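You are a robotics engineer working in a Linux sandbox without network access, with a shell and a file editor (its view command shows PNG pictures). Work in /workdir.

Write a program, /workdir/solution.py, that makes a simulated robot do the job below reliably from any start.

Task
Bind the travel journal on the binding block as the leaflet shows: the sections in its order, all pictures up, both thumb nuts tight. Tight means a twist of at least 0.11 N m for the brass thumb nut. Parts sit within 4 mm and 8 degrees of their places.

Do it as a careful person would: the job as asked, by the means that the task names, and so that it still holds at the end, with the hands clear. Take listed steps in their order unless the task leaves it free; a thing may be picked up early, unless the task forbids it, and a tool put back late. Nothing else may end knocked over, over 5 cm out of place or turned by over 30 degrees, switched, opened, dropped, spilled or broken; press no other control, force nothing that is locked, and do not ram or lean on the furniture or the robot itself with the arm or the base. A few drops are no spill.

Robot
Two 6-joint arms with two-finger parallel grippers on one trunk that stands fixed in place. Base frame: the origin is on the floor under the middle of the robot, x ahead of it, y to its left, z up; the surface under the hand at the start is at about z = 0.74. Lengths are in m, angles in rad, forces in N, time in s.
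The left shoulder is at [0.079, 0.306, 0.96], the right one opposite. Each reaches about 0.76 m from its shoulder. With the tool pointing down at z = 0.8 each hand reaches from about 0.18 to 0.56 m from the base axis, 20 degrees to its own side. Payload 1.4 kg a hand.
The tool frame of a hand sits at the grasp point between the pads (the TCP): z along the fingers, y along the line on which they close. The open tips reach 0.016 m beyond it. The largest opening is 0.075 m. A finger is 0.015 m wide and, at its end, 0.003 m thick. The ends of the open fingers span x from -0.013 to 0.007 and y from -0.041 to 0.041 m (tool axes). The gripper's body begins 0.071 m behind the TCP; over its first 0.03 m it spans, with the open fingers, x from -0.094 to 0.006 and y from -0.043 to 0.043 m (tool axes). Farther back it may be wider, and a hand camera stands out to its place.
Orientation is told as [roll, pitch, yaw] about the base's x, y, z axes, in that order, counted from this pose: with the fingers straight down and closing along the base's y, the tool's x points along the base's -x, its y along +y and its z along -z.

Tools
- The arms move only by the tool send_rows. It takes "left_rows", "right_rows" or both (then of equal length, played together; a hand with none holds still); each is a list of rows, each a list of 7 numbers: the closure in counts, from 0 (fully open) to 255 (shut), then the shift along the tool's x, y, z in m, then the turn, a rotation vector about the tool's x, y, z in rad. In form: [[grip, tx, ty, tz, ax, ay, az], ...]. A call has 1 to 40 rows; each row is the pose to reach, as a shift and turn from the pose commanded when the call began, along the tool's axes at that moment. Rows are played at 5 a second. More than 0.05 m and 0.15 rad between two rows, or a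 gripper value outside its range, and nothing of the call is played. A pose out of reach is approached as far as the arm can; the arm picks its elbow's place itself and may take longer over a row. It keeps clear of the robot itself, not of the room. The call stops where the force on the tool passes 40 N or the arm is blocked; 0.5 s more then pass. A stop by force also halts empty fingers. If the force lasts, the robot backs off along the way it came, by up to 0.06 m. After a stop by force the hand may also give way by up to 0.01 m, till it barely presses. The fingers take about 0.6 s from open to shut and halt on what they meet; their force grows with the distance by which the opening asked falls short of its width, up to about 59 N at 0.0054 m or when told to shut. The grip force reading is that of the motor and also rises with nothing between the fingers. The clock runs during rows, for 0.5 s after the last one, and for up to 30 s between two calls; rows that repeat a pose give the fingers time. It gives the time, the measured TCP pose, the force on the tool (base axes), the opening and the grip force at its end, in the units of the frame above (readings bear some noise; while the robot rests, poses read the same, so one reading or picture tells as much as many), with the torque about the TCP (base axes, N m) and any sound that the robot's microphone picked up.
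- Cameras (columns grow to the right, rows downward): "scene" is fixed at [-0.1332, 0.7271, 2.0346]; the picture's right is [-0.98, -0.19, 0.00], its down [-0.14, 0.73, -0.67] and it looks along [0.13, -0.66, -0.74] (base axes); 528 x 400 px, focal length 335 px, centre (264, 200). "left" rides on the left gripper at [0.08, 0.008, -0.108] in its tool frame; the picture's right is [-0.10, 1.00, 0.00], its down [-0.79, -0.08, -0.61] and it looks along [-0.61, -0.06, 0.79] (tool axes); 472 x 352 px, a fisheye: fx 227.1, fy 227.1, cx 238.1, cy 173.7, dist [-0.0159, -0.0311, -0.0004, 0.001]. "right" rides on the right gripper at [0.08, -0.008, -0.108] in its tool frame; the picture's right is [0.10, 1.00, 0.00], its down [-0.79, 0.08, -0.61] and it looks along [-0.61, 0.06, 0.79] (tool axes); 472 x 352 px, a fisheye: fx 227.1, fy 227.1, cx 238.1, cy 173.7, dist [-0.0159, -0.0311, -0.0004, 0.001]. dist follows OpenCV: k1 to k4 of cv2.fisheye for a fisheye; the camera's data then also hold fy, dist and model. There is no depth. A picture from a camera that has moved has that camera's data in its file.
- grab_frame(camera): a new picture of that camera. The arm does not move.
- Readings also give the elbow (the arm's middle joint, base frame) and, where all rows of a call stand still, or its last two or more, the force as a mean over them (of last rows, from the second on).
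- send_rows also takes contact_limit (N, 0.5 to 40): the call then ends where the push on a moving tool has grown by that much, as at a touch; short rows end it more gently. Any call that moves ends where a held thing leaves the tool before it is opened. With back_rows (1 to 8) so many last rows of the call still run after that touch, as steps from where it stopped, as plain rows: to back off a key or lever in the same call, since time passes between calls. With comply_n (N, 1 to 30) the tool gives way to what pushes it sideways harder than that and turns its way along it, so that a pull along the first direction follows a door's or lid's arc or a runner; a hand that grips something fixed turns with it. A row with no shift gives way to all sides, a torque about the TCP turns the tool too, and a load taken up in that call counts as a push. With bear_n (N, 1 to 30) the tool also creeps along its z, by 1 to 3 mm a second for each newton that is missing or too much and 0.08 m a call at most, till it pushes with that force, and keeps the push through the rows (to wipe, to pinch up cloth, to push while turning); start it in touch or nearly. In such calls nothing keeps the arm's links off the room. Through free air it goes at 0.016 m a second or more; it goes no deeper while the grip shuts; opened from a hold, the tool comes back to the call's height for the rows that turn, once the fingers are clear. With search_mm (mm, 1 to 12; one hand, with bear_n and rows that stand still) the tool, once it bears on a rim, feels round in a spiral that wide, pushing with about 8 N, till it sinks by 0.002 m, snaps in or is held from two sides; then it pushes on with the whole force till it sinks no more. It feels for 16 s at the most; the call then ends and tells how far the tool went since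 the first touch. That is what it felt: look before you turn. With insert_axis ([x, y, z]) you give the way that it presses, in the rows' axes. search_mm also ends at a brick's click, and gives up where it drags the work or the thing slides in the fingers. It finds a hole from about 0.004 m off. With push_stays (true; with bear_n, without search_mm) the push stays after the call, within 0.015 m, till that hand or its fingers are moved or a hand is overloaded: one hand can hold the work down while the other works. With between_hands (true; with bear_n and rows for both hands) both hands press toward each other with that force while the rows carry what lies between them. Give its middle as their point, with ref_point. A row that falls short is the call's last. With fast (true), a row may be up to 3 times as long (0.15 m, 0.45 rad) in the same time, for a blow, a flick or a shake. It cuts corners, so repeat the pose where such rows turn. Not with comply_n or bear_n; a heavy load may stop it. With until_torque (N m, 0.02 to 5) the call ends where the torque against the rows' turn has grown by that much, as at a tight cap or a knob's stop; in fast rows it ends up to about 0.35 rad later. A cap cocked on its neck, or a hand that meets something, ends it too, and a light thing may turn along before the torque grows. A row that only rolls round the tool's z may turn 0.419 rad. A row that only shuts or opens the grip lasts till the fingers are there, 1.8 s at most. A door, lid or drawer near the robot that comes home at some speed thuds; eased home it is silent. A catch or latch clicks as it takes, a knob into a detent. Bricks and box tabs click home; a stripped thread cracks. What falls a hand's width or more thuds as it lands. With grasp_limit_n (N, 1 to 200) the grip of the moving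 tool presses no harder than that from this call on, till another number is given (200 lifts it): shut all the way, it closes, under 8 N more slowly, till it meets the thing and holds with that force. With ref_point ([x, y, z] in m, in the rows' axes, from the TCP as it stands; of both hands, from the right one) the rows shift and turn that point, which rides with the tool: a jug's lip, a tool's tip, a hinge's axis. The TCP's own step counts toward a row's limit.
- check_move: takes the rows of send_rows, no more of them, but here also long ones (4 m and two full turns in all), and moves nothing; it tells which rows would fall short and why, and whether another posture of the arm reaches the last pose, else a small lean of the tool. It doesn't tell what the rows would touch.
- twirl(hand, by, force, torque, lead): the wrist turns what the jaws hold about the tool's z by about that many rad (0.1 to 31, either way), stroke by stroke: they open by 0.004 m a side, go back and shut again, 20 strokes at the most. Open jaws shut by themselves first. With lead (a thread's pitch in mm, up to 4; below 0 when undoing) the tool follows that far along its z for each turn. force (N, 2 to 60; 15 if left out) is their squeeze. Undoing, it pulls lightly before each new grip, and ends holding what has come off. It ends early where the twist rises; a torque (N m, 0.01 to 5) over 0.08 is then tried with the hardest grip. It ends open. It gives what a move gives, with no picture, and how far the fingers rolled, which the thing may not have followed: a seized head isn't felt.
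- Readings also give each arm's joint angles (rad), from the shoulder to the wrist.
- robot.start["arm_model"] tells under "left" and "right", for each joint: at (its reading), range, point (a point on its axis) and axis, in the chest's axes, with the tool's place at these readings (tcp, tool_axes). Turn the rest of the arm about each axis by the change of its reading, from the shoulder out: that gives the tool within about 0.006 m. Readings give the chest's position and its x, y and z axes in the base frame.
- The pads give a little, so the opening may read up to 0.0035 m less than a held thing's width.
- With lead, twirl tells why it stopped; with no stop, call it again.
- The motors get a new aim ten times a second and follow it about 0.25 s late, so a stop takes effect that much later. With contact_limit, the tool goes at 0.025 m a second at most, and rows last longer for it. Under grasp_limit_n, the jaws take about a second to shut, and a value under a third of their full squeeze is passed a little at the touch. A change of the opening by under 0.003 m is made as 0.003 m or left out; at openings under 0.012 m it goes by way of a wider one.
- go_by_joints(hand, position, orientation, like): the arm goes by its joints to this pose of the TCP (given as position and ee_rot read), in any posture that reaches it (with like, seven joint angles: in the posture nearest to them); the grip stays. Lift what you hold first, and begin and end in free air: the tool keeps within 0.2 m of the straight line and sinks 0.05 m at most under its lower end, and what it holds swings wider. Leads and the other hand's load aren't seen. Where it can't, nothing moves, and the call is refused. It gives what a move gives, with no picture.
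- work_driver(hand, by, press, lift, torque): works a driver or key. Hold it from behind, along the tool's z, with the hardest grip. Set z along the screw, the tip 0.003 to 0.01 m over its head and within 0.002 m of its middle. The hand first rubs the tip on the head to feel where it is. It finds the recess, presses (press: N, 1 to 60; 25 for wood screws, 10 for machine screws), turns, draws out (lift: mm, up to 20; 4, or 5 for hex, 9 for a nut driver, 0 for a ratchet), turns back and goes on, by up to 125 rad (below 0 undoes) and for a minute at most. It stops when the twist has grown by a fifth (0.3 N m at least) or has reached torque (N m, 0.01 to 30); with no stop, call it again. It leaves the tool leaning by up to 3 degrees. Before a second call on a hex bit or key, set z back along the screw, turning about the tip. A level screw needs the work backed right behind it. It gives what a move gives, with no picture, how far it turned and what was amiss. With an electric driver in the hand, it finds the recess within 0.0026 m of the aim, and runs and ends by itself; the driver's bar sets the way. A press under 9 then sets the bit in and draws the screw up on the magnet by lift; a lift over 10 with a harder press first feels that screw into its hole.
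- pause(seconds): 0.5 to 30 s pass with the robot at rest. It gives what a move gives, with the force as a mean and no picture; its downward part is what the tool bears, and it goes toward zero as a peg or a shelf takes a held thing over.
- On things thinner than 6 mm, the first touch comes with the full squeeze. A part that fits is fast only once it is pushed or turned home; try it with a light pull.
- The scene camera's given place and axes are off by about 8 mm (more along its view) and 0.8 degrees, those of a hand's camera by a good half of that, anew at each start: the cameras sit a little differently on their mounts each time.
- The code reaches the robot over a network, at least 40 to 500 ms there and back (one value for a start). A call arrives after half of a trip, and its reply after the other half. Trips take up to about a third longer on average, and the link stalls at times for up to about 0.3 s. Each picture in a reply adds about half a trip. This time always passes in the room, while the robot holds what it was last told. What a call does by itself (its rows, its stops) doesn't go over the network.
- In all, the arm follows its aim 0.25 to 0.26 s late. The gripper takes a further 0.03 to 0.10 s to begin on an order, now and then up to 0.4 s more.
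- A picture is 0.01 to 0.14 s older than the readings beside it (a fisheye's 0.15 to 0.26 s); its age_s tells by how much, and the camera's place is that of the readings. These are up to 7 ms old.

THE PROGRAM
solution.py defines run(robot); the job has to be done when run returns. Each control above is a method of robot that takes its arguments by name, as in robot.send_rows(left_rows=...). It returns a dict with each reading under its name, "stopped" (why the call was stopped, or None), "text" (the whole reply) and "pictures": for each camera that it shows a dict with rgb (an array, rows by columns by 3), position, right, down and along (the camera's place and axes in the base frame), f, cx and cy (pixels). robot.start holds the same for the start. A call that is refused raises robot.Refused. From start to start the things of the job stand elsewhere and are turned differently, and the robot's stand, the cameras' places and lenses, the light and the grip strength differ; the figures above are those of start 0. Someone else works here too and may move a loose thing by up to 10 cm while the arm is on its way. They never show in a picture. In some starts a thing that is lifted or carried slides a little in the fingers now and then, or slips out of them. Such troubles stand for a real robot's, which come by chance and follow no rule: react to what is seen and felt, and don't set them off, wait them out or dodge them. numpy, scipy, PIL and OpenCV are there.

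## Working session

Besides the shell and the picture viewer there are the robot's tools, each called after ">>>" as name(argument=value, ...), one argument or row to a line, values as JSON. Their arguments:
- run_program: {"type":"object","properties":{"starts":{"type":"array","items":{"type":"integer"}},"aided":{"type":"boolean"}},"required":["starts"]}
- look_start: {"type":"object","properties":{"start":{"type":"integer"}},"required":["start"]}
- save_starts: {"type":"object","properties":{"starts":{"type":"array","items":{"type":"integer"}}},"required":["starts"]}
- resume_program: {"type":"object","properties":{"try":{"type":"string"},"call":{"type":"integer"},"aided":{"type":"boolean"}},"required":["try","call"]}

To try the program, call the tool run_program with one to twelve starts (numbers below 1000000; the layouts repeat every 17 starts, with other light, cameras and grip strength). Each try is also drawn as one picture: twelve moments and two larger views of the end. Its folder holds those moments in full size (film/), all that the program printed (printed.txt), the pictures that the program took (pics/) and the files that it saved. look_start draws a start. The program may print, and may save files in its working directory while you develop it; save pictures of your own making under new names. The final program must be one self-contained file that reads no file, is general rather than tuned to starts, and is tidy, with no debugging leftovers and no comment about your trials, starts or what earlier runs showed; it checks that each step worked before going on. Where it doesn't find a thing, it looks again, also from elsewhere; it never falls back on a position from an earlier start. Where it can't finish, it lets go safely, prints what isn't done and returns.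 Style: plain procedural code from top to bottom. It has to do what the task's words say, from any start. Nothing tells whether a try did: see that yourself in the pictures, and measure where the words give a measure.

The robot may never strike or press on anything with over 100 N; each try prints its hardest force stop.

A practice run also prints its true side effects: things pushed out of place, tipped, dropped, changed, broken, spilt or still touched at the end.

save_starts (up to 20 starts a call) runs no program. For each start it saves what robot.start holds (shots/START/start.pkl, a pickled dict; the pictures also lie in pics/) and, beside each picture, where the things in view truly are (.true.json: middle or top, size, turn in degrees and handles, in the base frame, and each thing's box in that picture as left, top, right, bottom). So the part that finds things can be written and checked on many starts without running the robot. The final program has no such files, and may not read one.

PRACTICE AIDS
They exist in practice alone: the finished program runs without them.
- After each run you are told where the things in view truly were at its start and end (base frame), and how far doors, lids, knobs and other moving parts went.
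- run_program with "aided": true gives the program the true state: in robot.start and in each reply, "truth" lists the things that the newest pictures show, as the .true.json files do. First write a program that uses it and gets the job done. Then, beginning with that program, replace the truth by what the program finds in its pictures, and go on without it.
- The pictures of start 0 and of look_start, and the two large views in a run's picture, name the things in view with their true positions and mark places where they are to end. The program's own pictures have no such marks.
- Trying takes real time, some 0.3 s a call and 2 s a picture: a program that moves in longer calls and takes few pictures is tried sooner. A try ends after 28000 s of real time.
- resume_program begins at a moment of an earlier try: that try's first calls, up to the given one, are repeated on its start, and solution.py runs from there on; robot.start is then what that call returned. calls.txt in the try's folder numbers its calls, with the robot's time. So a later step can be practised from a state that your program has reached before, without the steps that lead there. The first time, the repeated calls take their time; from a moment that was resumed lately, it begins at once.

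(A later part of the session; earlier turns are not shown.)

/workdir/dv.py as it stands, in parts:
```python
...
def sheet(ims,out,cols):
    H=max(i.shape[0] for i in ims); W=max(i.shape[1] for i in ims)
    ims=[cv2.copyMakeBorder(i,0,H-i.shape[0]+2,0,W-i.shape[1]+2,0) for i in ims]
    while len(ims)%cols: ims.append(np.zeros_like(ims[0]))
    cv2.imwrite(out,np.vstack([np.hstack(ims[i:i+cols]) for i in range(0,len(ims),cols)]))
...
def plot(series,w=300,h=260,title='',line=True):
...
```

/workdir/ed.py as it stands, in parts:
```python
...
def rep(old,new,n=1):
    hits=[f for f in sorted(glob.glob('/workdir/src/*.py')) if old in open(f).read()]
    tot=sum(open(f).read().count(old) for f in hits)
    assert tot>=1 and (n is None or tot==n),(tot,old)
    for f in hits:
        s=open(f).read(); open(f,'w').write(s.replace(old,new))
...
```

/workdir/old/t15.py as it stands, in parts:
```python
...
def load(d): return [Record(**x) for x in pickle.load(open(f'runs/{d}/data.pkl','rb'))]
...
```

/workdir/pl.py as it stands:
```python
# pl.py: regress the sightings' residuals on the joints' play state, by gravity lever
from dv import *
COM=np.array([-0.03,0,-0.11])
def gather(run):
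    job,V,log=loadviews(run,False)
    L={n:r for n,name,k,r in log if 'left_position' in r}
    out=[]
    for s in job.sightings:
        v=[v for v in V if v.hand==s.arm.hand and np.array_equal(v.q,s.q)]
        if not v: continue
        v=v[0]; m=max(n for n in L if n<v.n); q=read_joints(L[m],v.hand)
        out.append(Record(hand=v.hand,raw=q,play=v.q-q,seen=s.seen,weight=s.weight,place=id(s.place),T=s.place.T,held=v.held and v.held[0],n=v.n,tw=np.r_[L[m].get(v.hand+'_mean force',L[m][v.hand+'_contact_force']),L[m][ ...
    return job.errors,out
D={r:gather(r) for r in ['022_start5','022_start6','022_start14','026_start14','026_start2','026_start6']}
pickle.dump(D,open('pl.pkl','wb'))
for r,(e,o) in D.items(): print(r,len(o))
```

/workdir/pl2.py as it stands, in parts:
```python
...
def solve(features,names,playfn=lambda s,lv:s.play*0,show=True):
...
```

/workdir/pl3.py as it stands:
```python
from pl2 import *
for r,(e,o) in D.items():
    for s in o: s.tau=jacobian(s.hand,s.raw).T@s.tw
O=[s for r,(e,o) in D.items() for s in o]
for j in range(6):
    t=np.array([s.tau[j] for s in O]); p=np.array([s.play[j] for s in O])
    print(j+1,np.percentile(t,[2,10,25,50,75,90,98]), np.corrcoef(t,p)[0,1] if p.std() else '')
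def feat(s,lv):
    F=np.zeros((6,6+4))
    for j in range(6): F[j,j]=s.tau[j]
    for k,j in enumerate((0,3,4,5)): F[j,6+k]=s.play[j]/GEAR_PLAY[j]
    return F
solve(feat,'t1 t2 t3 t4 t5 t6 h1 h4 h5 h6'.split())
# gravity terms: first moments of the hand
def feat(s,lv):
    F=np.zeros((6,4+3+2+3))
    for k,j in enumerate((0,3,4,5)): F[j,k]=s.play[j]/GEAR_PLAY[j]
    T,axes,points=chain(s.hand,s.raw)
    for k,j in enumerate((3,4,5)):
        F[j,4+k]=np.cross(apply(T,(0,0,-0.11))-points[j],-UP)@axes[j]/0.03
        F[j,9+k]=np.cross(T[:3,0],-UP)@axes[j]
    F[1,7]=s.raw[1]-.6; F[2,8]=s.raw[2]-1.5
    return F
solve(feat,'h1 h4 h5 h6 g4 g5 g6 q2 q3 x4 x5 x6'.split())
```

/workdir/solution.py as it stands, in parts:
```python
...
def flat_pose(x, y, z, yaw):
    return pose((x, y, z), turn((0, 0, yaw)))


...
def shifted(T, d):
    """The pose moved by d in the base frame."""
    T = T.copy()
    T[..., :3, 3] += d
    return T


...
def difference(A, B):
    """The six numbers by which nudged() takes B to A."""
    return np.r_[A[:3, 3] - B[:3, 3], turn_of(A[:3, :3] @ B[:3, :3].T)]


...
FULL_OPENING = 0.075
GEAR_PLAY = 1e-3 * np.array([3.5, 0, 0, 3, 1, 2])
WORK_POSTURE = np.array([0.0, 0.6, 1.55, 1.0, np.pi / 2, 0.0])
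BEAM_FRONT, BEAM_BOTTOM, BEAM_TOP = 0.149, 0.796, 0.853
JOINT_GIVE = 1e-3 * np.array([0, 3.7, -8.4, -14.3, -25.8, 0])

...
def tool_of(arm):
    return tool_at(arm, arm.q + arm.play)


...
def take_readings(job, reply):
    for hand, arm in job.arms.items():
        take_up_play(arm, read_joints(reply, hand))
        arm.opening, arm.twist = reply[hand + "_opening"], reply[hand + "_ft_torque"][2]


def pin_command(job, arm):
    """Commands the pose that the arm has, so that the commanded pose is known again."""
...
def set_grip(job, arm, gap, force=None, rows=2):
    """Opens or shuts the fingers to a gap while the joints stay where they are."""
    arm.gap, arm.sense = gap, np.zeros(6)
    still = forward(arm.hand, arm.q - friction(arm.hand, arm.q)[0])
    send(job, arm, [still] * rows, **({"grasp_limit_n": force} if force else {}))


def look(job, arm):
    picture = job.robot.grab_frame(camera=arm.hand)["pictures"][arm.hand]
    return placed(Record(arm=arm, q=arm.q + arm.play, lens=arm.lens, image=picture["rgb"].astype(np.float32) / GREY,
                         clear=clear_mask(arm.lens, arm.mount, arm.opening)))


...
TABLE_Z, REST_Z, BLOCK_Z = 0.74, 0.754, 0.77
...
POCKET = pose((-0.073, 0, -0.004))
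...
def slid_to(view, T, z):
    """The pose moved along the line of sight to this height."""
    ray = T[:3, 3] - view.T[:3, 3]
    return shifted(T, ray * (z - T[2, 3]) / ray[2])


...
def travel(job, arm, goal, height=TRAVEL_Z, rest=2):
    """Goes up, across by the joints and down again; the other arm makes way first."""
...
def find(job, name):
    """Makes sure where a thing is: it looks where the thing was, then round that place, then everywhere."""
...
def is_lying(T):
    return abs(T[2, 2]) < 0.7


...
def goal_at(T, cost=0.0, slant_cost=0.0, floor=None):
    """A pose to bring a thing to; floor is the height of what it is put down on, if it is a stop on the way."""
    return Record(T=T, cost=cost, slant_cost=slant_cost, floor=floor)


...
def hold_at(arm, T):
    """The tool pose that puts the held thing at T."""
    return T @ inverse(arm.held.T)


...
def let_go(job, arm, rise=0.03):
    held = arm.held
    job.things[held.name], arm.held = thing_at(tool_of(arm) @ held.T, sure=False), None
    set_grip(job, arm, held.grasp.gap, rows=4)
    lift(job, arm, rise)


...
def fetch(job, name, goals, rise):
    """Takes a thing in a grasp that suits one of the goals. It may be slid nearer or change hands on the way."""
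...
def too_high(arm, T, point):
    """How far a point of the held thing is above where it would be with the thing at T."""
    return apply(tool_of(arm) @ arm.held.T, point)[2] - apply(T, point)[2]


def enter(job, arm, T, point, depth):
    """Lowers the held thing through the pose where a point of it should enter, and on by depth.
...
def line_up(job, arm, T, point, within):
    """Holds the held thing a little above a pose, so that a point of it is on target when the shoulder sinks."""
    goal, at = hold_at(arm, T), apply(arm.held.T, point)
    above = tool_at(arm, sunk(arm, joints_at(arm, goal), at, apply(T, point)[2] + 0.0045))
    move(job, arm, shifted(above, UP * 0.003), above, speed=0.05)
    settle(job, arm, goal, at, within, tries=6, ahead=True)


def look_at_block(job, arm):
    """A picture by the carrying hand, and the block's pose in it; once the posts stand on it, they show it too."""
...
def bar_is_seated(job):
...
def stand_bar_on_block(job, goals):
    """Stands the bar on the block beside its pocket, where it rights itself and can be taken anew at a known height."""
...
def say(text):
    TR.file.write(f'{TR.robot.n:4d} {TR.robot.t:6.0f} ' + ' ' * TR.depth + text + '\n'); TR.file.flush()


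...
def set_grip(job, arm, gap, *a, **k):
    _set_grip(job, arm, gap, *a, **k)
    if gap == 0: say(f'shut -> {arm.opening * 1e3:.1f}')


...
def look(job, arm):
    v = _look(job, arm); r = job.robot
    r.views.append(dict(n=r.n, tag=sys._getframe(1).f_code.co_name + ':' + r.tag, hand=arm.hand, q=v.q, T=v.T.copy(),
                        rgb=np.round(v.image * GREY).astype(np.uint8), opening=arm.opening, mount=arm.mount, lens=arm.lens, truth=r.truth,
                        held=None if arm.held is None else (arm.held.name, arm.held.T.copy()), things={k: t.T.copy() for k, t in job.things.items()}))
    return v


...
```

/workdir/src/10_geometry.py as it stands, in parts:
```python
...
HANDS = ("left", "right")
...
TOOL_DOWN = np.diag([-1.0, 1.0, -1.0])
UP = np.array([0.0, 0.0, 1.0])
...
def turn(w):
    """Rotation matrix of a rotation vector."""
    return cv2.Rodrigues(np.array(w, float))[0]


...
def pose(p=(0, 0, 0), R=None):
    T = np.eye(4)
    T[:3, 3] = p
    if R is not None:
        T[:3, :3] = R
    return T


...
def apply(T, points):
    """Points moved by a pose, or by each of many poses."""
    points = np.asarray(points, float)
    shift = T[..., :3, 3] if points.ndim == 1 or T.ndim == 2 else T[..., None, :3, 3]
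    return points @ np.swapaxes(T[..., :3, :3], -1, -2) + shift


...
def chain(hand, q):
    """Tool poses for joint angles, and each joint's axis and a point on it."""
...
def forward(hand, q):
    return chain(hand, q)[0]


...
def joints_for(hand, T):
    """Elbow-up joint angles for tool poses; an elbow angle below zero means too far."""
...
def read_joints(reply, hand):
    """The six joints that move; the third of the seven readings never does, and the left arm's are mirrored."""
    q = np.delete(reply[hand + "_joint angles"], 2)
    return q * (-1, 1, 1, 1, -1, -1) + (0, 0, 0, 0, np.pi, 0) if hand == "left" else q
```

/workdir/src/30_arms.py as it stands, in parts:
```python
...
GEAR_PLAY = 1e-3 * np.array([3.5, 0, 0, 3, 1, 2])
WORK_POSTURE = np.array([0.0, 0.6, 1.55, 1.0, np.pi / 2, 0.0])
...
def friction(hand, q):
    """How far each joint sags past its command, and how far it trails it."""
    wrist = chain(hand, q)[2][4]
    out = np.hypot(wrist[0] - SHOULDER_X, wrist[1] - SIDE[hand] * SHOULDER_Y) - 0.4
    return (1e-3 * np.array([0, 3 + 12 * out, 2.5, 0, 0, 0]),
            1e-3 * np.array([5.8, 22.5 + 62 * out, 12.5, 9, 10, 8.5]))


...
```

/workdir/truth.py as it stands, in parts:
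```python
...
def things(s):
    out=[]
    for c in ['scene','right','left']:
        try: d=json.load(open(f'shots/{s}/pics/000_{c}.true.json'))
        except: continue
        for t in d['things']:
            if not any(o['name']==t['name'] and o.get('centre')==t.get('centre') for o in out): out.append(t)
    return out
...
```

```bash
cd /workdir && cat > qs.py <<'E'
# qs.py RUN hand a b: joint readings against the commanded joints, call by call
from dv import *
run,hand=sys.argv[1:3]
D=pickle.load(open(f'runs/{run}/dev.pkl','rb')); log=D['log']
cmd=None; prev=None
for n,name,k,r in log:
    if name=='go_by_joints' and k['hand']==hand: cmd=pose(k['position'],Rotation.from_euler('xyz',k['orientation']).as_matrix()@TOOL_DOWN)
    if name=='send_rows' and hand+'_rows' in k:
        row=k[hand+'_rows'][-1]
        if cmd is None: cmd=pickle.load(open(f'runs/{run}/dev.pkl','rb')).get('c0') or None
        if cmd is not None: cmd=cmd@pose(row[1:4],turn(row[4:]))
    if hand+'_position' in r:
        q=read_joints(r,hand)
        if cmd is None and prev is None: pass
        if int(sys.argv[3])<=n<=int(sys.argv[4]): print(n,len(k.get(hand+'_rows',[])),'q',np.round(q*1e3),'dq',np.round((q-prev)*1e3),'cmd-q',None if cmd is None else np.round((joints_for(hand,cmd)-q)*1e3),'tcp',np.round(apply(forward(hand,q),(0,0,.05))*1e3,1))
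        prev=q
E
python - <<'E'
import pickle
D=pickle.load(open('/workdir/runs/026_start2/dev.pkl','rb'))
print([(n,name,k.get('hand')) for n,name,k,r in D['log'] if name=='go_by_joints'][:5])
E
sed -n 1,144p src/50_survey.py
```

```text
[(1, 'go_by_joints', 'left'), (2, 'go_by_joints', 'right')]


# ---------------------------------------------------------------- finding the things

FLAT_THINGS = ["block"] + list(PAINTS)
WASHERS, NUTS = ["first washer", "second washer"], ["first nut", "second nut"]
ROUGH = np.array([0.01, 0.01, 0.01, 0.05, 0.05, 0.1])
CLOSE = np.array([0.004, 0.004, 0.002, 0.01, 0.01, 0.03])


def learn_mount(job, arm):
    """Finds where the camera sits on the hand, with the fingers held up against the wall."""
    side = SIDE[arm.hand]
    for yaw, pitch in ((0.6, -1.1), (0.2, -1.1), (0.8, -0.6)):
        travel(job, arm, pose((0.45, 0.41 * side, 1.13), turn((0, 0, yaw * side)) @ turn((0, pitch, 0)) @ TOOL_DOWN), rest=1)
        mount, support = find_mount(look(job, arm), arm.mount, arm.opening)
        if support > 0.8:
            arm.mount = mount
            return
    raise RuntimeError("the %s camera does not show its fingers clearly" % arm.hand)


def survey_poses(hand):
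    side = SIDE[hand]
    return [hand_pose(x, y * side, z, yaw * side, pitch, roll * side) for x, y, z, yaw, pitch, roll in (
        (0.55, 0.38, 0.91, 0.0, -0.35, 0.0), (0.40, 0.38, 0.90, 0.3, 0.0, 0.0), (0.24, 0.36, 0.90, 0.0, 0.1, 0.0),
        (0.24, 0.10, 0.90, -0.5, 0.1, 0.0), (0.40, 0.17, 0.89, 0.0, 0.0, -0.2), (0.56, 0.14, 0.91, -0.2, -0.45, 0.0),
        (0.48, 0.15, 0.89, -1.5, 0.0, 0.0))]


def thing_at(T, level=False, sure=True):
    """What is known of a thing: level if it lies flat at a known height, sure if it needs no new look."""
    return Record(T=T, level=level, sure=sure, on_block=None)


def top_height(name):
    return BLOCK_Z if name == "block" else REST_Z + thickness(name)


def levelled(T, z):
    return flat_pose(T[0, 3], T[1, 3], z, yaw_of(T))


def same_place(A, B, name):
    turned = wrap(yaw_of(A) - yaw_of(B))
    return distance(A, B) < 0.045 and abs(wrap(2 * turned) / 2 if name == "back" else turned) < 0.25


def place_flat_things(job, views):
    """Takes for each thing the place that most views agree on, and calibrates the arms by them."""
    for name in FLAT_THINGS:
        if name in job.things:
            continue
        sightings = [(view, spot_flat(placed(view), name, top_height(name), ROUGH)) for view in views]
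        sightings = [(view, fit) for view, fit in sightings if fit]
        groups = [[(view, fit) for view, fit in sightings if same_place(fit.T, lead.T, name)] for _, lead in sightings]
        if groups:
            group = max(groups, key=lambda g: sum(fit.count * fit.support ** 4 for _, fit in g))
            job.things[name] = thing_at(levelled(max(group, key=lambda s: s[1].count)[1].T, top_height(name)), level=True)
            for view, fit in group:
                if abs(wrap(yaw_of(fit.T) - yaw_of(job.things[name].T))) < 1:
                    note_sighting(job, view, fit, job.things[name])
    calibrate(job, 5)
    job.sightings = []
    for view in views:
        for name, thing in job.things.items():
            fit = fit_outline(placed(view), thing.T, outline_of(name), CLOSE, (4, 2.5, 2))
            if fit.support > 0.6 and fit.seen > 0.45 and distance(view.T, thing.T) < 0.35:
                note_sighting(job, view, fit, thing)
    calibrate(job, 3)


def survey_views(job, offset=(0, 0, 0)):
    views = []
    for arm in job.arms.values():
        arm.gap = FULL_OPENING
        for T in survey_poses(arm.hand):
            travel(job, arm, within_reach(arm, shifted(T, offset)))
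            views.append(look(job, arm))
    return views


def past_load(view):
    """The view without what the held thing hides."""
    held = view.arm.held
    return view if held is None else without(view, apply(tool_at(view.arm, view.q) @ held.T, corners_of(held.name)))


def past_things(job, view, names):
    """The view without what these things hide."""
    for name in names:
        view = without(view, apply(job.things[name].T, corners_of(name)))
    return view


def small_places(job, views, kind, hidden):
    """Where the views show parts of this kind, apart from the hidden things."""
    views = [past_things(job, view, hidden) for view in views]
    return agreed_places([(view, fit) for view in views for fit in spot_small(view, kind)], kind)


def read_order(job, views):
    """The sections from the bottom up, by the numbered colours on the block."""
    names, misses = list(SECTION_PAINTS), np.zeros((len(SWATCHES), len(SECTION_PAINTS)))
    for view in views:
        fit = fit_outline(view, job.things["block"].T, outline_of("block"), CLOSE, (4, 2.5, 2))
        for k, swatch in enumerate(SWATCHES if fit.support > 0.6 else ()):
            points = apply(fit.T, swatch + patch(-0.003, 0.003, -0.002, 0.002, 0.002))
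            colour = colour_at(view, points)
            if colour is not None and np.linalg.norm(points[0] - view.T[:3, 3]) < 0.33:
                unlike = paint_misses(colour)
                misses[k] += [np.log1p(unlike[name]) for name in names]
    if (misses.sum(1) == 0).any():
        raise RuntimeError("the order of the sections cannot be read")
    return [names[k] for k in linear_sum_assignment(misses)[1]]


def survey(job):
    """Calibrates the arms and finds the things."""
    for arm in job.arms.values():
        pin_command(job, arm)
    for arm in job.arms.values():
        learn_mount(job, arm)
    views = []
    for offset in ((0, 0, 0), (0.05, -0.04, 0.02), (-0.03, 0.05, -0.01)):
        views += survey_views(job, offset)
        place_flat_things(job, views)
        missing = [name for name in FLAT_THINGS if name not in job.things]
        if not missing:
            break
    if missing:
        raise RuntimeError("not found: " + ", ".join(missing))
    job.rests = {name: levelled(job.things[name].T, REST_Z) for name in PAINTS}
    for view in views:
        note_bare_table(job, placed(view))
    for kind, names in (("bar", ["bar"]), ("nut", NUTS), ("washer", WASHERS)):
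        for name, place in zip(names, small_places(job, views, kind, list(job.things))):
            job.things[name] = thing_at(place.T, sure=False)
    job.order = read_order(job, views + [look_at(job, job.things["block"].T[:3, 3], 0.08)])


def new_job(robot):
    return Record(robot=robot, arms={hand: new_arm(hand, robot.start) for hand in HANDS}, sightings=[],
                  errors=np.zeros(30), things={}, rests={}, bare=np.zeros(TABLE_POINTS.shape[:2]), failed_grasps=[])
```

```bash
cd /workdir && python qs.py 026_start2 left 72 91; python qs.py 026_start2 left 116 126
```

```text
72 16 q [ -255.  1061.   897.  1237.  1842. -1688.] dq [  122.    21.    26.   -28.   168. -1096.] cmd-q [  5.  15.  -7.   4.  19. -12.] tcp [509.6  79.5 781.4]
74 9 q [ -257.  1073.   927.  1196.  1842. -1688.] dq [ -2.  12.  30. -41.   0.   0.] cmd-q [  2.  15.  12. -22.  18.   0.] tcp [508.6  78.8 768.1]
75 3 q [ -257.  1075.   925.  1183.  1842. -1688.] dq [  0.   2.  -2. -13.   0.   0.] cmd-q [  0.  -6.  -0. -15.  22.   0.] tcp [512.3  77.8 767.6]
76 3 q [ -255.  1073.   927.  1192.  1845. -1688.] dq [ 2. -2.  2.  9.  3.  0.] cmd-q [-2. -2. -4.  9. 22.  0.] tcp [510.   78.8 768.4]
77 3 q [ -257.  1073.   927.  1187.  1847. -1688.] dq [-2.  0.  0. -5.  2.  0.] cmd-q [  2.  -4.  -2. -11.  20.   0.] tcp [510.8  77.2 768.6]
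78 3 q [ -257.  1075.   923.  1189.  1847. -1688.] dq [ 0.  2. -4.  2.  0.  0.] cmd-q [  0.  -6.   2. -15.  20.   0.] tcp [511.1  77.1 768.6]
79 3 q [ -260.  1077.   922.  1204.  1845. -1688.] dq [-3.  2. -1. 15. -2.  0.] cmd-q [ 3. -6. -1. -1. 22.  0.] tcp [506.5  77.2 767.8]
80 3 q [ -258.  1077.   918.  1204.  1847. -1688.] dq [ 2.  0. -4.  0.  2.  0.] cmd-q [ -2.  -4.   2. -24.  20.   0.] tcp [508.1  77.4 769. ]
81 10 q [ -258.  1080.   918.  1206.  1847. -1688.] dq [0. 3. 0. 2. 0. 0.] cmd-q [  0.  29.  20. -31.   0.   0.] tcp [507.   77.7 767.6]
82 9 q [ -257.  1061.   904.  1236.  1849. -1688.] dq [  1. -19. -14.  30.   2.   0.] cmd-q [ -1. -38.   4. -13.  11.   0.] tcp [507.   77.8 780.4]
84 9 q [ -258.  1070.   930.  1175.  1838. -1689.] dq [ -1.   9.  26. -61. -11.  -1.] cmd-q [  1.  14.  16. -12.  -3. -10.] tcp [513.8  77.7 768.3]
85 3 q [ -260.  1072.   927.  1185.  1840. -1689.] dq [-2.  2. -3. 10.  2.  0.] cmd-q [ 2. -6.  1.  7. 20.  0.] tcp [511.2  77.  768.3]
86 3 q [ -260.  1073.   922.  1187.  1845. -1689.] dq [ 0.  1. -5.  2.  5.  0.] cmd-q [-0. -5.  3. -2. 23. -0.] tcp [511.8  75.8 769.6]
87 3 q [ -260.  1075.   920.  1199.  1850. -1688.] dq [ 0.  2. -2. 12.  5.  1.] cmd-q [-0. -6. -0. -1. 18. -1.] tcp [508.6  75.6 769.7]
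88 3 q [ -258.  1073.   920.  1196.  1850. -1688.] dq [ 2. -2.  0. -3.  0.  0.] cmd-q [ -2.  -2.  -2. -20.  -0.   0.] tcp [510.2  76.2 770.6]
89 3 q [ -258.  1075.   916.  1194.  1850. -1688.] dq [ 0.  2. -4. -2.  0.  0.] cmd-q [ -0.  -6.   2. -25.  -0.  -0.] tcp [511.6  75.9 770.6]
90 3 q [ -258.  1075.   915.  1194.  1850. -1688.] dq [ 0.  0. -1.  0.  0.  0.] cmd-q [ -0.  -4.  -1. -23.  -0.  -0.] tcp [511.9  75.8 770.9]
91 11 q [ -258.  1080.   920.  1192.  1850. -1688.] dq [ 0.  5.  5. -2.  0.  0.] cmd-q [ -0.  32.  15. -22.  -0.  -0.] tcp [509.9  76.3 767.3]
116 9 q [ -257.  1065.   888.  1239.  1854. -1686.] dq [  1.   2. -68.  73.   2.   0.] cmd-q [ -1. -50.  12. -10.  -2.   0.] tcp [510.   76.  782.9]
118 9 q [ -267.  1063.   948.  1159.  1842. -1698.] dq [-10.  -2.  60. -80. -12. -12.] cmd-q [-7. 21.  1. -5. -5. -6.] tcp [511.9  72.8 767.6]
119 3 q [ -267.  1065.   941.  1161.  1842. -1698.] dq [ 0.  2. -7.  2.  0.  0.] cmd-q [ -0.  -6.   5. -10.  19.   0.] tcp [513.1  72.5 768.3]
120 3 q [ -267.  1066.   937.  1176.  1847. -1698.] dq [ 0.  1. -4. 15.  5.  0.] cmd-q [-0. -5.  2.  0. 21.  0.] tcp [510.   72.3 769.4]
121 3 q [ -267.  1068.   935.  1175.  1847. -1698.] dq [ 0.  2. -2. -1.  0.  0.] cmd-q [ -0.  -6.  -0. -19.  23.   0.] tcp [510.5  72.2 768.9]
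122 3 q [ -267.  1068.   934.  1176.  1847. -1698.] dq [ 0.  0. -1.  1.  0.  0.] cmd-q [ -0.  -4.  -1. -24.  23.   0.] tcp [510.6  72.2 769.2]
123 3 q [ -267.  1066.   934.  1166.  1847. -1698.] dq [  0.  -2.   0. -10.   0.   0.] cmd-q [ -0.  -2.  -2. -16.  23.   0.] tcp [513.6  71.4 770.1]
124 3 q [ -267.  1066.   932.  1185.  1852. -1698.] dq [ 0.  0. -2. 19.  5.  0.] cmd-q [-0. -4. -0. -3. 18.  0.] tcp [509.   71.6 771.1]
125 11 q [ -267.  1070.   941.  1182.  1852. -1698.] dq [ 0.  4.  9. -3.  0.  0.] cmd-q [ -0.  34.  11. -26.  -0.   0.] tcp [506.3  72.3 767.1]
126 9 q [ -258.  1051.   925.  1203.  1845. -1686.] dq [  9. -19. -16.  21.  -7.  12.] cmd-q [  9. -39.   5.  -4.  -7.  10.] tcp [510.9  77.  779.4]
```

```bash
cd /workdir && cat > fb.py <<'E'
# fb.py: wrist joints' lag (command - reading) after a move, against gravity lever
from dv import *
def calls(run):
    log=pickle.load(open(f'runs/{run}/dev.pkl','rb'))['log']; out=[]
    for hand in HANDS:
        cmd=None; prev=None; pl=None
        for n,name,k,r in log:
            if name=='go_by_joints' and k['hand']==hand: cmd=pose(k['position'],Rotation.from_euler('xyz',k['orientation']).as_matrix()@TOOL_DOWN)
            if hand+'_position' not in r: continue
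            q=read_joints(r,hand)
            if name=='send_rows' and hand+'_rows' in k and cmd is not None:
                C=[joints_for(hand,cmd@pose(row[1:4],turn(row[4:]))) for row in k[hand+'_rows']]; c0=joints_for(hand,cmd)
                row=k[hand+'_rows'][-1]; cmd=cmd@pose(row[1:4],turn(row[4:]))
                if not r['stopped'] and 'out of reach' not in r['text']: out.append(Record(run=run,hand=hand,n=n,q=q,dq=q-prev,C=np.array(C),c0=c0,lag=C[-1]-q,rows=len(C),opening=r[hand+'_opening'],grip=r[hand+'_gripper_force']))
            prev=q
    return out
if __name__=='__main__':
    R=[c for run in ['026_start2','026_start6','026_start14','026_start16'] for c in calls(run)]
    pickle.dump(R,open('fb.pkl','wb')); print(len(R))
E
python fb.py; cat > fb2.py <<'E'
from dv import *
R=pickle.load(open('fb.pkl','rb'))
ims=[]
for j in (3,4,5):
  for key in sorted({(c.run,c.hand) for c in R})[:0] or [None]:
    X=[];Y=[];S=[];K=[]
    keys=sorted({(c.run,c.hand) for c in R})
    for c in R:
        d=np.diff(np.r_[c.c0[j],c.C[:,j]]); big=d[np.abs(d)>1e-4]
        if abs(c.dq[j])<0.004 or not len(big): continue
        s=np.sign(c.dq[j])
        if c.rows>3 and (np.abs(c.dq[j])<0.02 or (big[-3:]*s<0).any()): continue
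        T,axes,points=chain(c.hand,c.q)
        X.append([1,s,np.cross(apply(T,(0,0,0))-points[j],-UP)@axes[j],np.cross(T[:3,0],-UP)@axes[j],np.cross(T[:3,2],-UP)@axes[j]*(j==3),c.q[j]-WORK_POSTURE[j]]); Y.append(c.lag[j]*1e3); S.append(s); K.append(keys.index((c.run,c.hand)))
    X,Y,S,K=map(np.array,(X,Y,S,K))
    for cols in ([0,1],[0,1,2,3,4],[0,1,2,3,4,5]):
        w=np.ones(len(Y))
        for _ in range(5):
            b=np.linalg.lstsq(X[:,cols]*w[:,None],Y*w,rcond=None)[0]; e=Y-X[:,cols]@b; w=1/np.sqrt(1+(e/5)**2)
        print(j+1,len(Y),b,'mad',np.median(np.abs(e)).round(2),'p90',np.percentile(np.abs(e),90).round(1))
    print('  per arm',[round(np.median(e[K==k]),1) for k in range(len(keys)) if (K==k).any()])
    p=X[:,[0,2,3,4,5]]@b[[0,2,3,4,5]]
    ims.append(plot([(p[S==s],np.clip(Y[S==s],-40,40)) for s in (1,-1)],480,400,f'j{j+1}',False))
sheet(ims,'v/a.png',3)
E
python fb2.py
```

```text
1993
4 1308 [-2.17  9.08] mad 4.13 p90 11.9
4 1308 [  -1.48    9.06 -912.13   40.95  220.85] mad 4.02 p90 11.8
4 1308 [   -1.69     9.23 -1120.24    49.78   269.6     -2.86] mad 4.04 p90 11.7
  per arm [np.float64(-1.1), np.float64(0.9), np.float64(-1.1), np.float64(2.1), np.float64(-3.8), np.float64(2.3), np.float64(1.4), np.float64(1.1)]
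5 825 [ 0.19 10.56] mad 2.2 p90 7.0
5 825 [  0.59   9.96 -61.75   1.21   0.  ] mad 1.88 p90 5.9
5 825 [  0.59   9.96 -40.32   0.26   0.     3.24] mad 1.88 p90 5.8
  per arm [np.float64(0.2), np.float64(-1.6), np.float64(0.5), np.float64(0.2), np.float64(0.4), np.float64(0.3), np.float64(-1.4), np.float64(0.1)]
6 1029 [-0.04  9.94] mad 2.82 p90 8.9
6 1029 [-0.05  9.93 -0.03 -0.58  0.  ] mad 2.81 p90 8.9
6 1029 [-0.09  9.82 -0.02 -0.44  0.    0.32] mad 2.75 p90 8.7
  per arm [np.float64(1.6), np.float64(-0.2), np.float64(0.1), np.float64(1.7), np.float64(0.6), np.float64(-1.3), np.float64(-2.7), np.float64(-0.6)]
```

View /workdir/v/a.png

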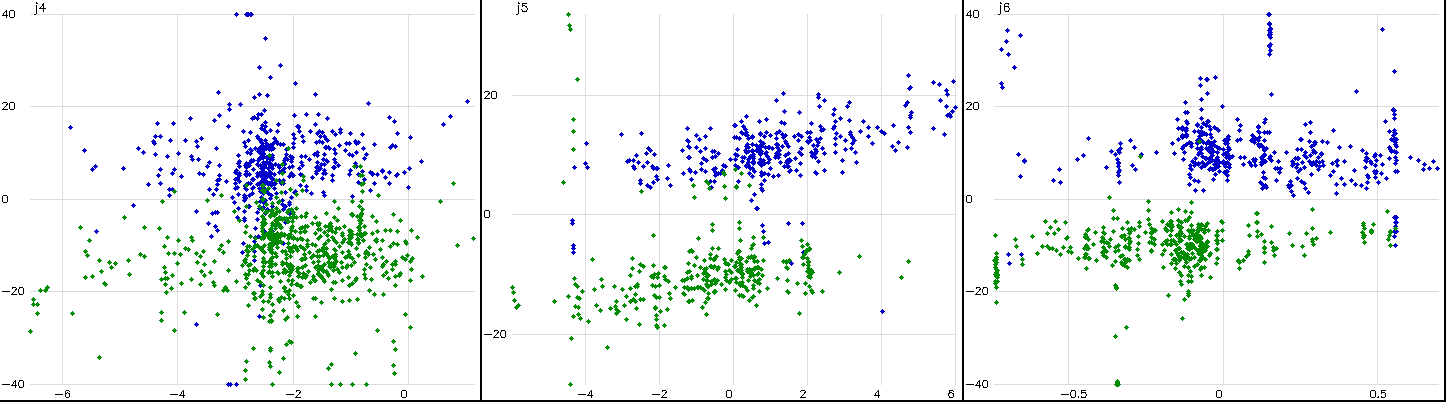

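```bash
cd /workdir && cat > fb3.py <<'E'
from dv import *
R=pickle.load(open('fb.pkl','rb'))
def resid(c,j):
    d=np.diff(np.r_[c.c0[j],c.C[:,j]]); big=d[np.abs(d)>1e-4]
    if abs(c.dq[j])<0.004 or not len(big): return np.nan
    s=np.sign(c.dq[j])
    if c.rows>3 and (np.abs(c.dq[j])<0.02 or (big[-3:]*s<0).any()): return np.nan
    sag,band=friction(c.hand,c.q)
    return (c.lag[j]+sag[j]-s*band[j])*1e3
E=np.array([[resid(c,j) for j in range(6)] for c in R]); Q=np.array([c.q for c in R]); rows=np.array([c.rows for c in R]); DQ=np.array([c.dq for c in R])
ims=[]
def sc(x,y,t,groups=None):
    ok=np.isfinite(x)&np.isfinite(y); groups=groups or [ok]
    ims.append(plot([(x[ok&g],np.clip(y[ok&g],-30,30)) for g in groups],480,330,t,False))
sc(np.clip(E[:,2],-30,30),E[:,3],'e4 vs e3'); sc(Q[:,2],E[:,3],'e4 vs q3',[DQ[:,3]>0,DQ[:,3]<0]); sc(Q[:,2],E[:,2],'e3 vs q3',[DQ[:,2]>0,DQ[:,2]<0])
m=np.array([(c.run,c.hand)==('026_start2','left') for c in R]); n=np.array([c.n for c in R],float)
sc(n,E[:,3],'e4 vs n',[m]); sc(Q[:,3],E[:,3],'e4 vs q4',[DQ[:,3]>0,DQ[:,3]<0]); sc(np.clip(DQ[:,3]*1e3,-60,60),E[:,3],'e4 vs dq4',[rows<=3,rows>3])
sheet(ims,'v/a.png',3)
E
python fb3.py
```

```text
(no output)
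```

View /workdir/v/a.png

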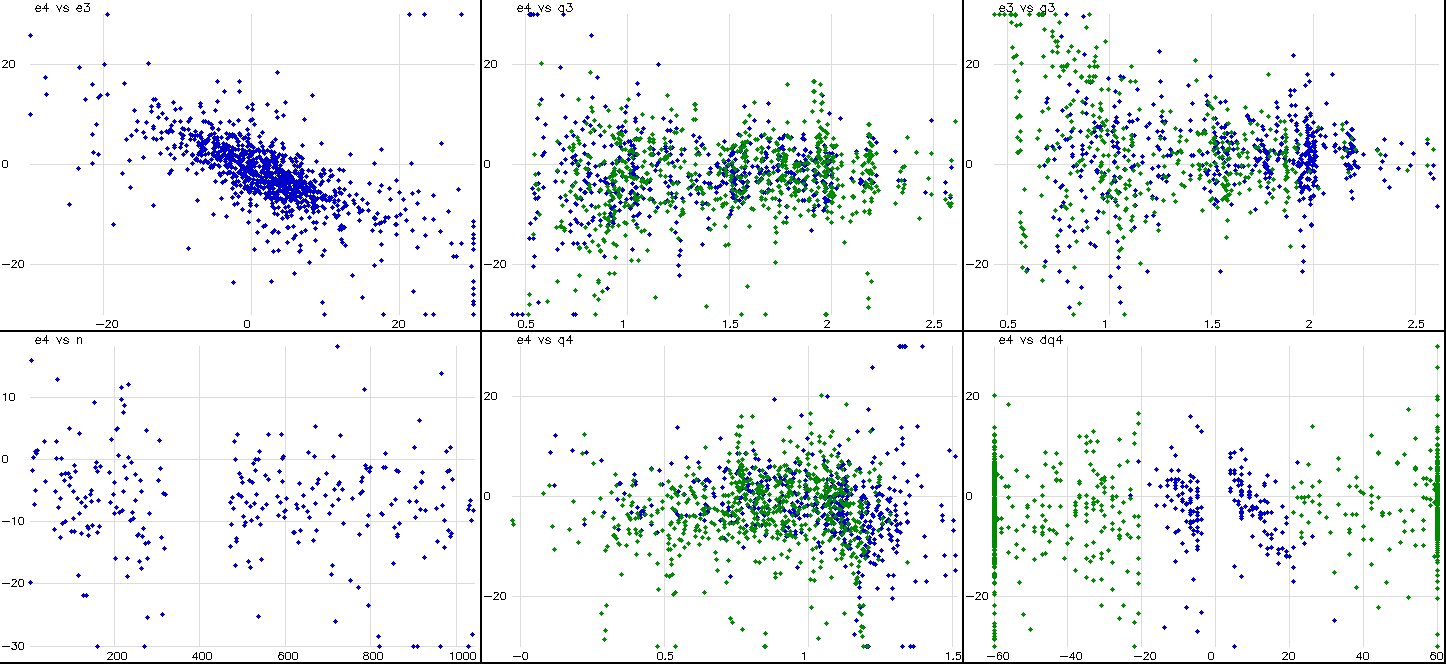

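```bash
cd /workdir
cat > pl4.py <<'E'
from pl2 import *
def feat(s,lv):
    F=np.zeros((6,4+5+2))
    for k,j in enumerate((0,3,4,5)): F[j,k]=s.play[j]/GEAR_PLAY[j]
    for k,j in enumerate((1,2,3,4,5)): F[j,4+k]=s.raw[j]-WORK_POSTURE[j]
    T,axes,points=chain(s.hand,s.raw)
    for k,j in enumerate((3,4)): F[j,9+k]=np.cross(T[:3,0],-UP)@axes[j]
    return F
solve(feat,'h1 h4 h5 h6 q2 q3 q4 q5 q6 x4 x5'.split())
f2=lambda s,lv:feat(s,lv)[:,:8]
solve(f2,'h1 h4 h5 h6 q2 q3 q4 q5'.split())
def f3(s,lv):
    F=np.zeros((6,10)); F[:,:8]=f2(s,lv); F[3,8]=s.raw[1:4].sum()-np.pi; F[4,9]=np.sin(s.raw[5]); return F
solve(f3,'h1 h4 h5 h6 q2 q3 q4 q5 pitch4 s6'.split())
E
python pl4.py; cat build.py
```

```text
chi/n 2.953 n 525
h1:2.7±0.1  h4:0.4±0.1  h5:1.6±0.1  h6:1.2±0.2  q2:3.2±0.9  q3:2.7±0.6  q4:-2.8±1.0  q5:12.1±1.3  q6:0.4±0.3  x4:-0.6±1.0  x5:-0.4±1.2
chi/n 2.957 n 525
h1:2.7±0.1  h4:0.4±0.1  h5:1.6±0.1  h6:1.1±0.2  q2:3.3±0.9  q3:2.8±0.6  q4:-2.7±1.0  q5:12.2±1.3
chi/n 2.954 n 525
h1:2.7±0.1  h4:0.4±0.1  h5:1.6±0.1  h6:1.1±0.2  q2:3.4±0.9  q3:3.3±0.8  q4:-0.9±2.0  q5:12.0±1.3  pitch4:-2.2±2.3  s6:0.3±0.6
# build.py [final] | [resume RUN STEP] [stop STEP]
import glob,sys
s=''.join(open(f).read() for f in sorted(glob.glob('/workdir/src/*.py'))); a=sys.argv[1:]
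if 'final' not in a:
    h=open('/workdir/harness.py').read()
    if 'resume' in a:
        i=a.index('resume'); h=h.replace('RESUME = None',f'RESUME = ({a[i+1]!r}, {int(a[i+2])})')
        import pickle; print('call',pickle.load(open(f'/workdir/runs/{a[i+1]}/ck_{a[i+2]}.pkl','rb'))[0])
    if 'stop' in a: h=h.replace('STOP_AFTER = None',f'STOP_AFTER = {int(a[a.index("stop")+1])}')
    s+='\n'+h
open('/workdir/solution.py','w').write(s); compile(s,'solution.py','exec'); print(len(s.splitlines()),'lines')
```

```bash
cd /workdir && cat ed.py && python - <<'E'
from ed import *
rep("np.array([3.5, 0, 0, 3, 1, 2])","np.array([2.8, 0, 0, 0.5, 1.6, 1.1])")
rep("np.array([0, 3.7, -8.4, -14.3, -25.8, 0])","np.array([0, 7.0, -5.6, -17.0, -13.6, 0])")
E
cat > x_bar.py <<'E'

def set_bar(job):
    seats = [POCKET, POCKET @ flat_pose(0, 0, 0, np.pi)]
    goals = [goal_at(job.things["block"].T @ seat, slant_cost=4) for seat in seats]
    find(job, "bar")
    if abs(job.things["bar"].T[2, 3] - BLOCK_Z) > 0.002 or is_lying(job.things["bar"].T):
        stand_bar_on_block(job, goals)
    goals = [goal_at(job.things["block"].T @ seat, slant_cost=4) for seat in seats]
    plan = fetch(job, "bar", goals, 0.03)
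    arm, rim = plan.arm, seats[plan.goal is goals[1]] @ pose(-POCKET[2, 3] * UP)
    set_grip(job, arm, 0, 200, 3)
    for du, dv, force, wide in ((2, 0, 5, 4), (-2, 0, 5, 4), (0, 2, 5, 4), (1.5, -1.5, 2, 4), (-1.5, -1.5, 10, 4), (-1.5, 1.5, 5, 3), (0, 0, 5, 4)):
        travel(job, arm, hold_at(arm, shifted(job.things["block"].T @ rim, UP * 0.016)), BLOCK_Z + 0.012)
        view, B = look_at_block(job, arm)
        T = slid_to(view, B @ rim, BLOCK_Z)
        T = shifted(T, B[:3, :3] @ (du, dv, 0) * 1e-3)
        line_up(job, arm, T, (0, 0, 0), (0.001, 0.001, 0.035, 0.01))
        enter(job, arm, T, (0, 0, 0), 0.004)
        z0 = tool_of(arm)
        down = (arm.command[:3, :3].T @ -UP).tolist()
        t0 = job.robot.t
        r = job.robot.send_rows(**{arm.hand + "_rows": [[255, 0, 0, 0, 0, 0, 0]] * 3}, bear_n=force, search_mm=wide, insert_axis=down)
        take_readings(job, r)
        say(f'SEARCH {du} {dv} f{force} w{wide} dt {job.robot.t - t0:.0f} moved {difference(tool_of(arm), z0) * 1e3} high {too_high(arm, T, (0, 0, 0)) * 1e3:.1f} F {r[arm.hand + "_contact_force"]}')
        say('TEXT ' + ' | '.join(l for l in r['text'].splitlines() if not l.startswith(('left_', 'right_', 'chest', 'time')) and 'joints allow' not in l))
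        for each in job.arms.values():
            pin_command(job, each)
        look(job, arm)
        say('TRUE ' + str([(t['name'][:5], t['centre'], t.get('yaw'), t.get('tilt')) for t in job.robot.truth if ('bar' in t['name'] or 'block' in t['name']) and 'centre' in t]))
    let_go(job, arm)
    bar_is_seated(job)
E
python build.py stop 1 && cat x_bar.py >> solution.py
```

```text
import glob
def rep(old,new,n=1):
    hits=[f for f in sorted(glob.glob('/workdir/src/*.py')) if old in open(f).read()]
    tot=sum(open(f).read().count(old) for f in hits)
    assert tot>=1 and (n is None or tot==n),(tot,old)
    for f in hits:
        s=open(f).read(); open(f,'w').write(s.replace(old,new))
def fn(name,new):
    """replace a whole top-level function"""
    import re
    for f in sorted(glob.glob('/workdir/src/*.py')):
        s=open(f).read(); m=re.search(r'^def %s\(.*?(?=\n\n\n|\n*\Z)'%name,s,re.S|re.M)
        if m:
            t=s[:m.start()]+new.strip('\n')+s[m.end():] if new else s[:m.start()].rstrip('\n')+s[m.end():]
            open(f,'w').write(t); return
    raise KeyError(name)
2593 lines
```

>>> run_program(
  starts=[2,14,16,9],
  aided=true,
)

```text
start 2: the program ran to its end; ended at 431 s after 141 calls; force stops 0; side effects: none; picture: runs/027_start2/film.png
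truly, at the start (base frame, m): binding block middle [0.507, 0.015, 0.755], turned -97.0 degrees; brass post bar middle [0.347, -0.328, 0.77], turned -156.0 degrees; black back cover middle [0.361, 0.006, 0.756], turned -77.0 degrees; purple journal section middle [0.461, -0.195, 0.756], turned -90.0 degrees; yellow journal section middle [0.394, 0.313, 0.756], turned -107.0 degrees; teal journal section middle [0.646, 0.234, 0.756], turned -107.0 degrees; red journal section middle [0.549, -0.195, 0.756], turned -90.0 degrees; green journal section middle [0.478, 0.286, 0.756], turned -107.0 degrees; pink journal section middle [0.637, -0.195, 0.756], turned -90.0 degrees; blue journal section middle [0.562, 0.26, 0.756], turned -107.0 degrees; orange journal section middle [0.373, -0.195, 0.756], turned -90.0 degrees; brown front cover middle [0.634, 0.033, 0.756], turned -78.0 degrees; leather washer middle [0.518, -0.328, 0.758], turned 91.0 degrees; leather washer middle [0.568, -0.328, 0.758], turned 91.0 degrees; brass thumb nut middle [0.708, -0.383, 0.746], turned -103.0 degrees; brass thumb nut middle [0.402, -0.423, 0.746], turned 36.0 degrees
truly, at the end (base frame, m): binding block middle [0.507, 0.015, 0.755], turned -96.0 degrees; brass post bar middle [0.515, 0.088, 0.796], turned 83.0 degrees; black back cover middle [0.361, 0.006, 0.756], turned -77.0 degrees; purple journal section middle [0.461, -0.195, 0.756], turned -90.0 degrees; teal journal section middle [0.646, 0.234, 0.756], turned -107.0 degrees; red journal section middle [0.549, -0.195, 0.756], turned -90.0 degrees; green journal section middle [0.478, 0.286, 0.756], turned -107.0 degrees; pink journal section middle [0.637, -0.195, 0.756], turned -90.0 degrees; blue journal section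 middle [0.562, 0.26, 0.756], turned -107.0 degrees; orange journal section middle [0.373, -0.195, 0.756], turned -90.0 degrees; brown front cover middle [0.634, 0.033, 0.756], turned -78.0 degrees; leather washer middle [0.518, -0.328, 0.758], turned 91.0 degrees; leather washer middle [0.568, -0.328, 0.758], turned 91.0 degrees; brass thumb nut middle [0.402, -0.423, 0.746], turned 36.0 degrees; drying rest middle [0.634, 0.033, 0.747], turned -78.0 degrees; drying rest middle [0.361, 0.006, 0.747], turned -77.0 degrees
truly, parts that move: white card box left front ear turns from 90 (shut) to 0 (open) degrees: -0 at the start, -0 to -0 on the way, -0 at the end
The journal is bound.
calls 141 t 431 pictures 40 mishaps 0

start 14: the program ran to its end; ended at 400 s after 129 calls; force stops 0; side effects: none; picture: runs/027_start14/film.png
truly, at the start (base frame, m): binding block middle [0.407, 0.027, 0.755], turned -74.0 degrees; brass post bar middle [0.385, -0.405, 0.77], turned 15.0 degrees; black back cover middle [0.279, 0.053, 0.756], turned -89.0 degrees; purple journal section middle [0.361, -0.195, 0.756], turned -90.0 degrees; yellow journal section middle [0.27, 0.273, 0.756], turned -80.0 degrees; teal journal section middle [0.53, 0.318, 0.756], turned -80.0 degrees; red journal section middle [0.449, -0.195, 0.756], turned -90.0 degrees; green journal section middle [0.357, 0.288, 0.756], turned -80.0 degrees; pink journal section middle [0.537, -0.195, 0.756], turned -90.0 degrees; blue journal section middle [0.444, 0.303, 0.756], turned -80.0 degrees; orange journal section middle [0.273, -0.195, 0.756], turned -90.0 degrees; brown front cover middle [0.55, 0.023, 0.756], turned -90.0 degrees; leather washer middle [0.382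, -0.322, 0.758], turned 91.0 degrees; leather washer middle [0.432, -0.322, 0.758], turned 91.0 degrees; brass thumb nut middle [0.491, -0.404, 0.746], turned 81.0 degrees; brass thumb nut middle [0.21, -0.135, 0.746], turned -151.0 degrees
truly, at the end (base frame, m): binding block middle [0.407, 0.027, 0.755], turned -74.0 degrees; brass post bar middle [0.387, 0.097, 0.798], turned -75.0 degrees; black back cover middle [0.279, 0.053, 0.756], turned -89.0 degrees; purple journal section middle [0.361, -0.195, 0.756], turned -90.0 degrees; yellow journal section middle [0.27, 0.273, 0.756], turned -80.0 degrees; teal journal section middle [0.53, 0.318, 0.756], turned -80.0 degrees; red journal section middle [0.449, -0.195, 0.756], turned -90.0 degrees; green journal section middle [0.357, 0.288, 0.756], turned -80.0 degrees; pink journal section middle [0.537, -0.195, 0.756], turned -90.0 degrees; blue journal section middle [0.444, 0.303, 0.756], turned -80.0 degrees; orange journal section middle [0.273, -0.195, 0.756], turned -90.0 degrees; brown front cover middle [0.55, 0.023, 0.756], turned -90.0 degrees; leather washer middle [0.382, -0.322, 0.758], turned 91.0 degrees; leather washer middle [0.432, -0.322, 0.758], turned 91.0 degrees; brass thumb nut middle [0.491, -0.404, 0.746], turned 81.0 degrees; brass thumb nut middle [0.21, -0.135, 0.746], turned -151.0 degrees
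The journal is bound.
calls 129 t 400 pictures 40 mishaps 0

start 16: the program ran to its end; ended at 469 s after 160 calls; force stops 0; side effects: none; picture: runs/027_start16/film.png
truly, at the start (base frame, m): binding block middle [0.407, 0.175, 0.755], turned -101.0 degrees; brass post bar middle [0.617, -0.264, 0.77], turned 134.0 degrees; black back cover middle [0.257, 0.216, 0.756], turned -90.0 degrees; purple journal section middle [0.36, -0.044, 0.756], turned -94.0 degrees; yellow journal section middle [0.293, 0.458, 0.756], turned -99.0 degrees; teal journal section middle [0.554, 0.417, 0.756], turned -99.0 degrees; red journal section middle [0.447, -0.05, 0.756], turned -94.0 degrees; green journal section middle [0.38, 0.444, 0.756], turned -99.0 degrees; pink journal section middle [0.535, -0.057, 0.756], turned -94.0 degrees; blue journal section middle [0.467, 0.431, 0.756], turned -99.0 degrees; orange journal section middle [0.272, -0.037, 0.756], turned -94.0 degrees; brown front cover middle [0.548, 0.215, 0.756], turned -96.0 degrees; leather washer middle [0.385, -0.188, 0.758], turned 90.0 degrees; leather washer middle [0.435, -0.188, 0.758], turned 90.0 degrees; brass thumb nut middle [0.258, -0.226, 0.746], turned -117.0 degrees; brass thumb nut middle [0.217, 0.076, 0.746], turned -103.0 degrees
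truly, at the end (base frame, m): binding block middle [0.407, 0.175, 0.755], turned -101.0 degrees; brass post bar middle [0.422, 0.244, 0.798], turned 75.0 degrees; black back cover middle [0.257, 0.216, 0.756], turned -90.0 degrees; purple journal section middle [0.36, -0.044, 0.756], turned -94.0 degrees; yellow journal section middle [0.293, 0.458, 0.756], turned -99.0 degrees; teal journal section middle [0.554, 0.417, 0.756], turned -99.0 degrees; red journal section middle [0.447, -0.05, 0.756], turned -94.0 degrees; green journal section middle [0.38, 0.444, 0.756], turned -99.0 degrees; pink journal section middle [0.535, -0.057, 0.756], turned -94.0 degrees; blue journal section middle [0.467, 0.431, 0.756], turned -99.0 degrees; orange journal section middle [0.272, -0.037, 0.756], turned -94.0 degrees; brown front cover middle [0.548, 0.215, 0.756], turned -96.0 degrees; leather washer middle [0.385, -0.188, 0.758], turned 90.0 degrees; leather washer middle [0.435, -0.188, 0.758], turned 90.0 degrees; brass thumb nut middle [0.258, -0.226, 0.746], turned -117.0 degrees; brass thumb nut middle [0.217, 0.076, 0.746], turned -103.0 degrees
truly, parts that move: white card box left side turns from 90 (shut) to 0 (open) degrees: 0 at the start, 0 to 0 on the way, 0 at the end; white card box left back ear turns from 90 (shut) to 0 (open) degrees: 0 at the start, 0 to 0 on the way, 0 at the end; white card box left lid wing turns from 90 (shut) to 0 (open) degrees: 0 at the start, 0 to 0 on the way, 0 at the end; white card box left front ear turns from 90 (shut) to 0 (open) degrees: -0 at the start, -0 to -0 on the way, -0 at the end
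The journal is bound.
calls 160 t 469 pictures 54 mishaps 0

start 9: the program ran to its end; ended at 388 s after 129 calls; force stops 0; side effects: none; picture: runs/027_start9/film.png
truly, at the start (base frame, m): binding block middle [0.486, 0.167, 0.755], turned -89.0 degrees; brass post bar middle [0.557, -0.255, 0.77], turned -159.0 degrees; black back cover middle [0.366, 0.168, 0.756], turned -96.0 degrees; purple journal section middle [0.417, -0.039, 0.756], turned -93.0 degrees; yellow journal section middle [0.337, 0.397, 0.756], turned -94.0 degrees; teal journal section middle [0.6, 0.381, 0.756], turned -94.0 degrees; red journal section middle [0.505, -0.044, 0.756], turned -93.0 degrees; green journal section middle [0.425, 0.392, 0.756], turned -94.0 degrees; pink journal section middle [0.593, -0.049, 0.756], turned -93.0 degrees; blue journal section middle [0.512, 0.386, 0.756], turned -94.0 degrees; orange journal section middle [0.33, -0.034, 0.756], turned -93.0 degrees; brown front cover middle [0.604, 0.167, 0.756], turned -87.0 degrees; leather washer middle [0.435, -0.188, 0.758], turned 90.0 degrees; leather washer middle [0.485, -0.188, 0.758], turned 90.0 degrees; brass thumb nut middle [0.274, -0.147, 0.746], turned -106.0 degrees; brass thumb nut middle [0.338, -0.2, 0.754], turned 6.0 degrees
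truly, at the end (base frame, m): binding block middle [0.486, 0.167, 0.755], turned -89.0 degrees; brass post bar middle [0.483, 0.244, 0.8], turned 93.0 degrees; black back cover middle [0.366, 0.168, 0.756], turned -96.0 degrees; purple journal section middle [0.417, -0.039, 0.756], turned -93.0 degrees; yellow journal section middle [0.337, 0.397, 0.756], turned -94.0 degrees; teal journal section middle [0.6, 0.381, 0.756], turned -94.0 degrees; red journal section middle [0.505, -0.044, 0.756], turned -93.0 degrees; green journal section middle [0.425, 0.392, 0.756], turned -94.0 degrees; pink journal section middle [0.593, -0.049, 0.756], turned -93.0 degrees; blue journal section middle [0.512, 0.386, 0.756], turned -94.0 degrees; orange journal section middle [0.33, -0.034, 0.756], turned -93.0 degrees; brown front cover middle [0.604, 0.167, 0.756], turned -87.0 degrees; leather washer middle [0.435, -0.188, 0.758], turned 90.0 degrees; leather washer middle [0.485, -0.188, 0.758], turned 90.0 degrees; brass thumb nut middle [0.274, -0.147, 0.746], turned -106.0 degrees; brass thumb nut middle [0.338, -0.2, 0.754], turned 6.0 degrees
truly, parts that move: white card box left side turns from 90 (shut) to 0 (open) degrees: 0 at the start, 0 to 0 on the way, 0 at the end; white card box left back ear turns from 90 (shut) to 0 (open) degrees: 0 at the start, 0 to 0 on the way, 0 at the end; white card box inner wall turns from 90 (shut) to 0 (open) degrees: 0 at the start, 0 to 0 on the way, 0 at the end
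The journal is bound.
calls 129 t 388 pictures 40 mishaps 0
```

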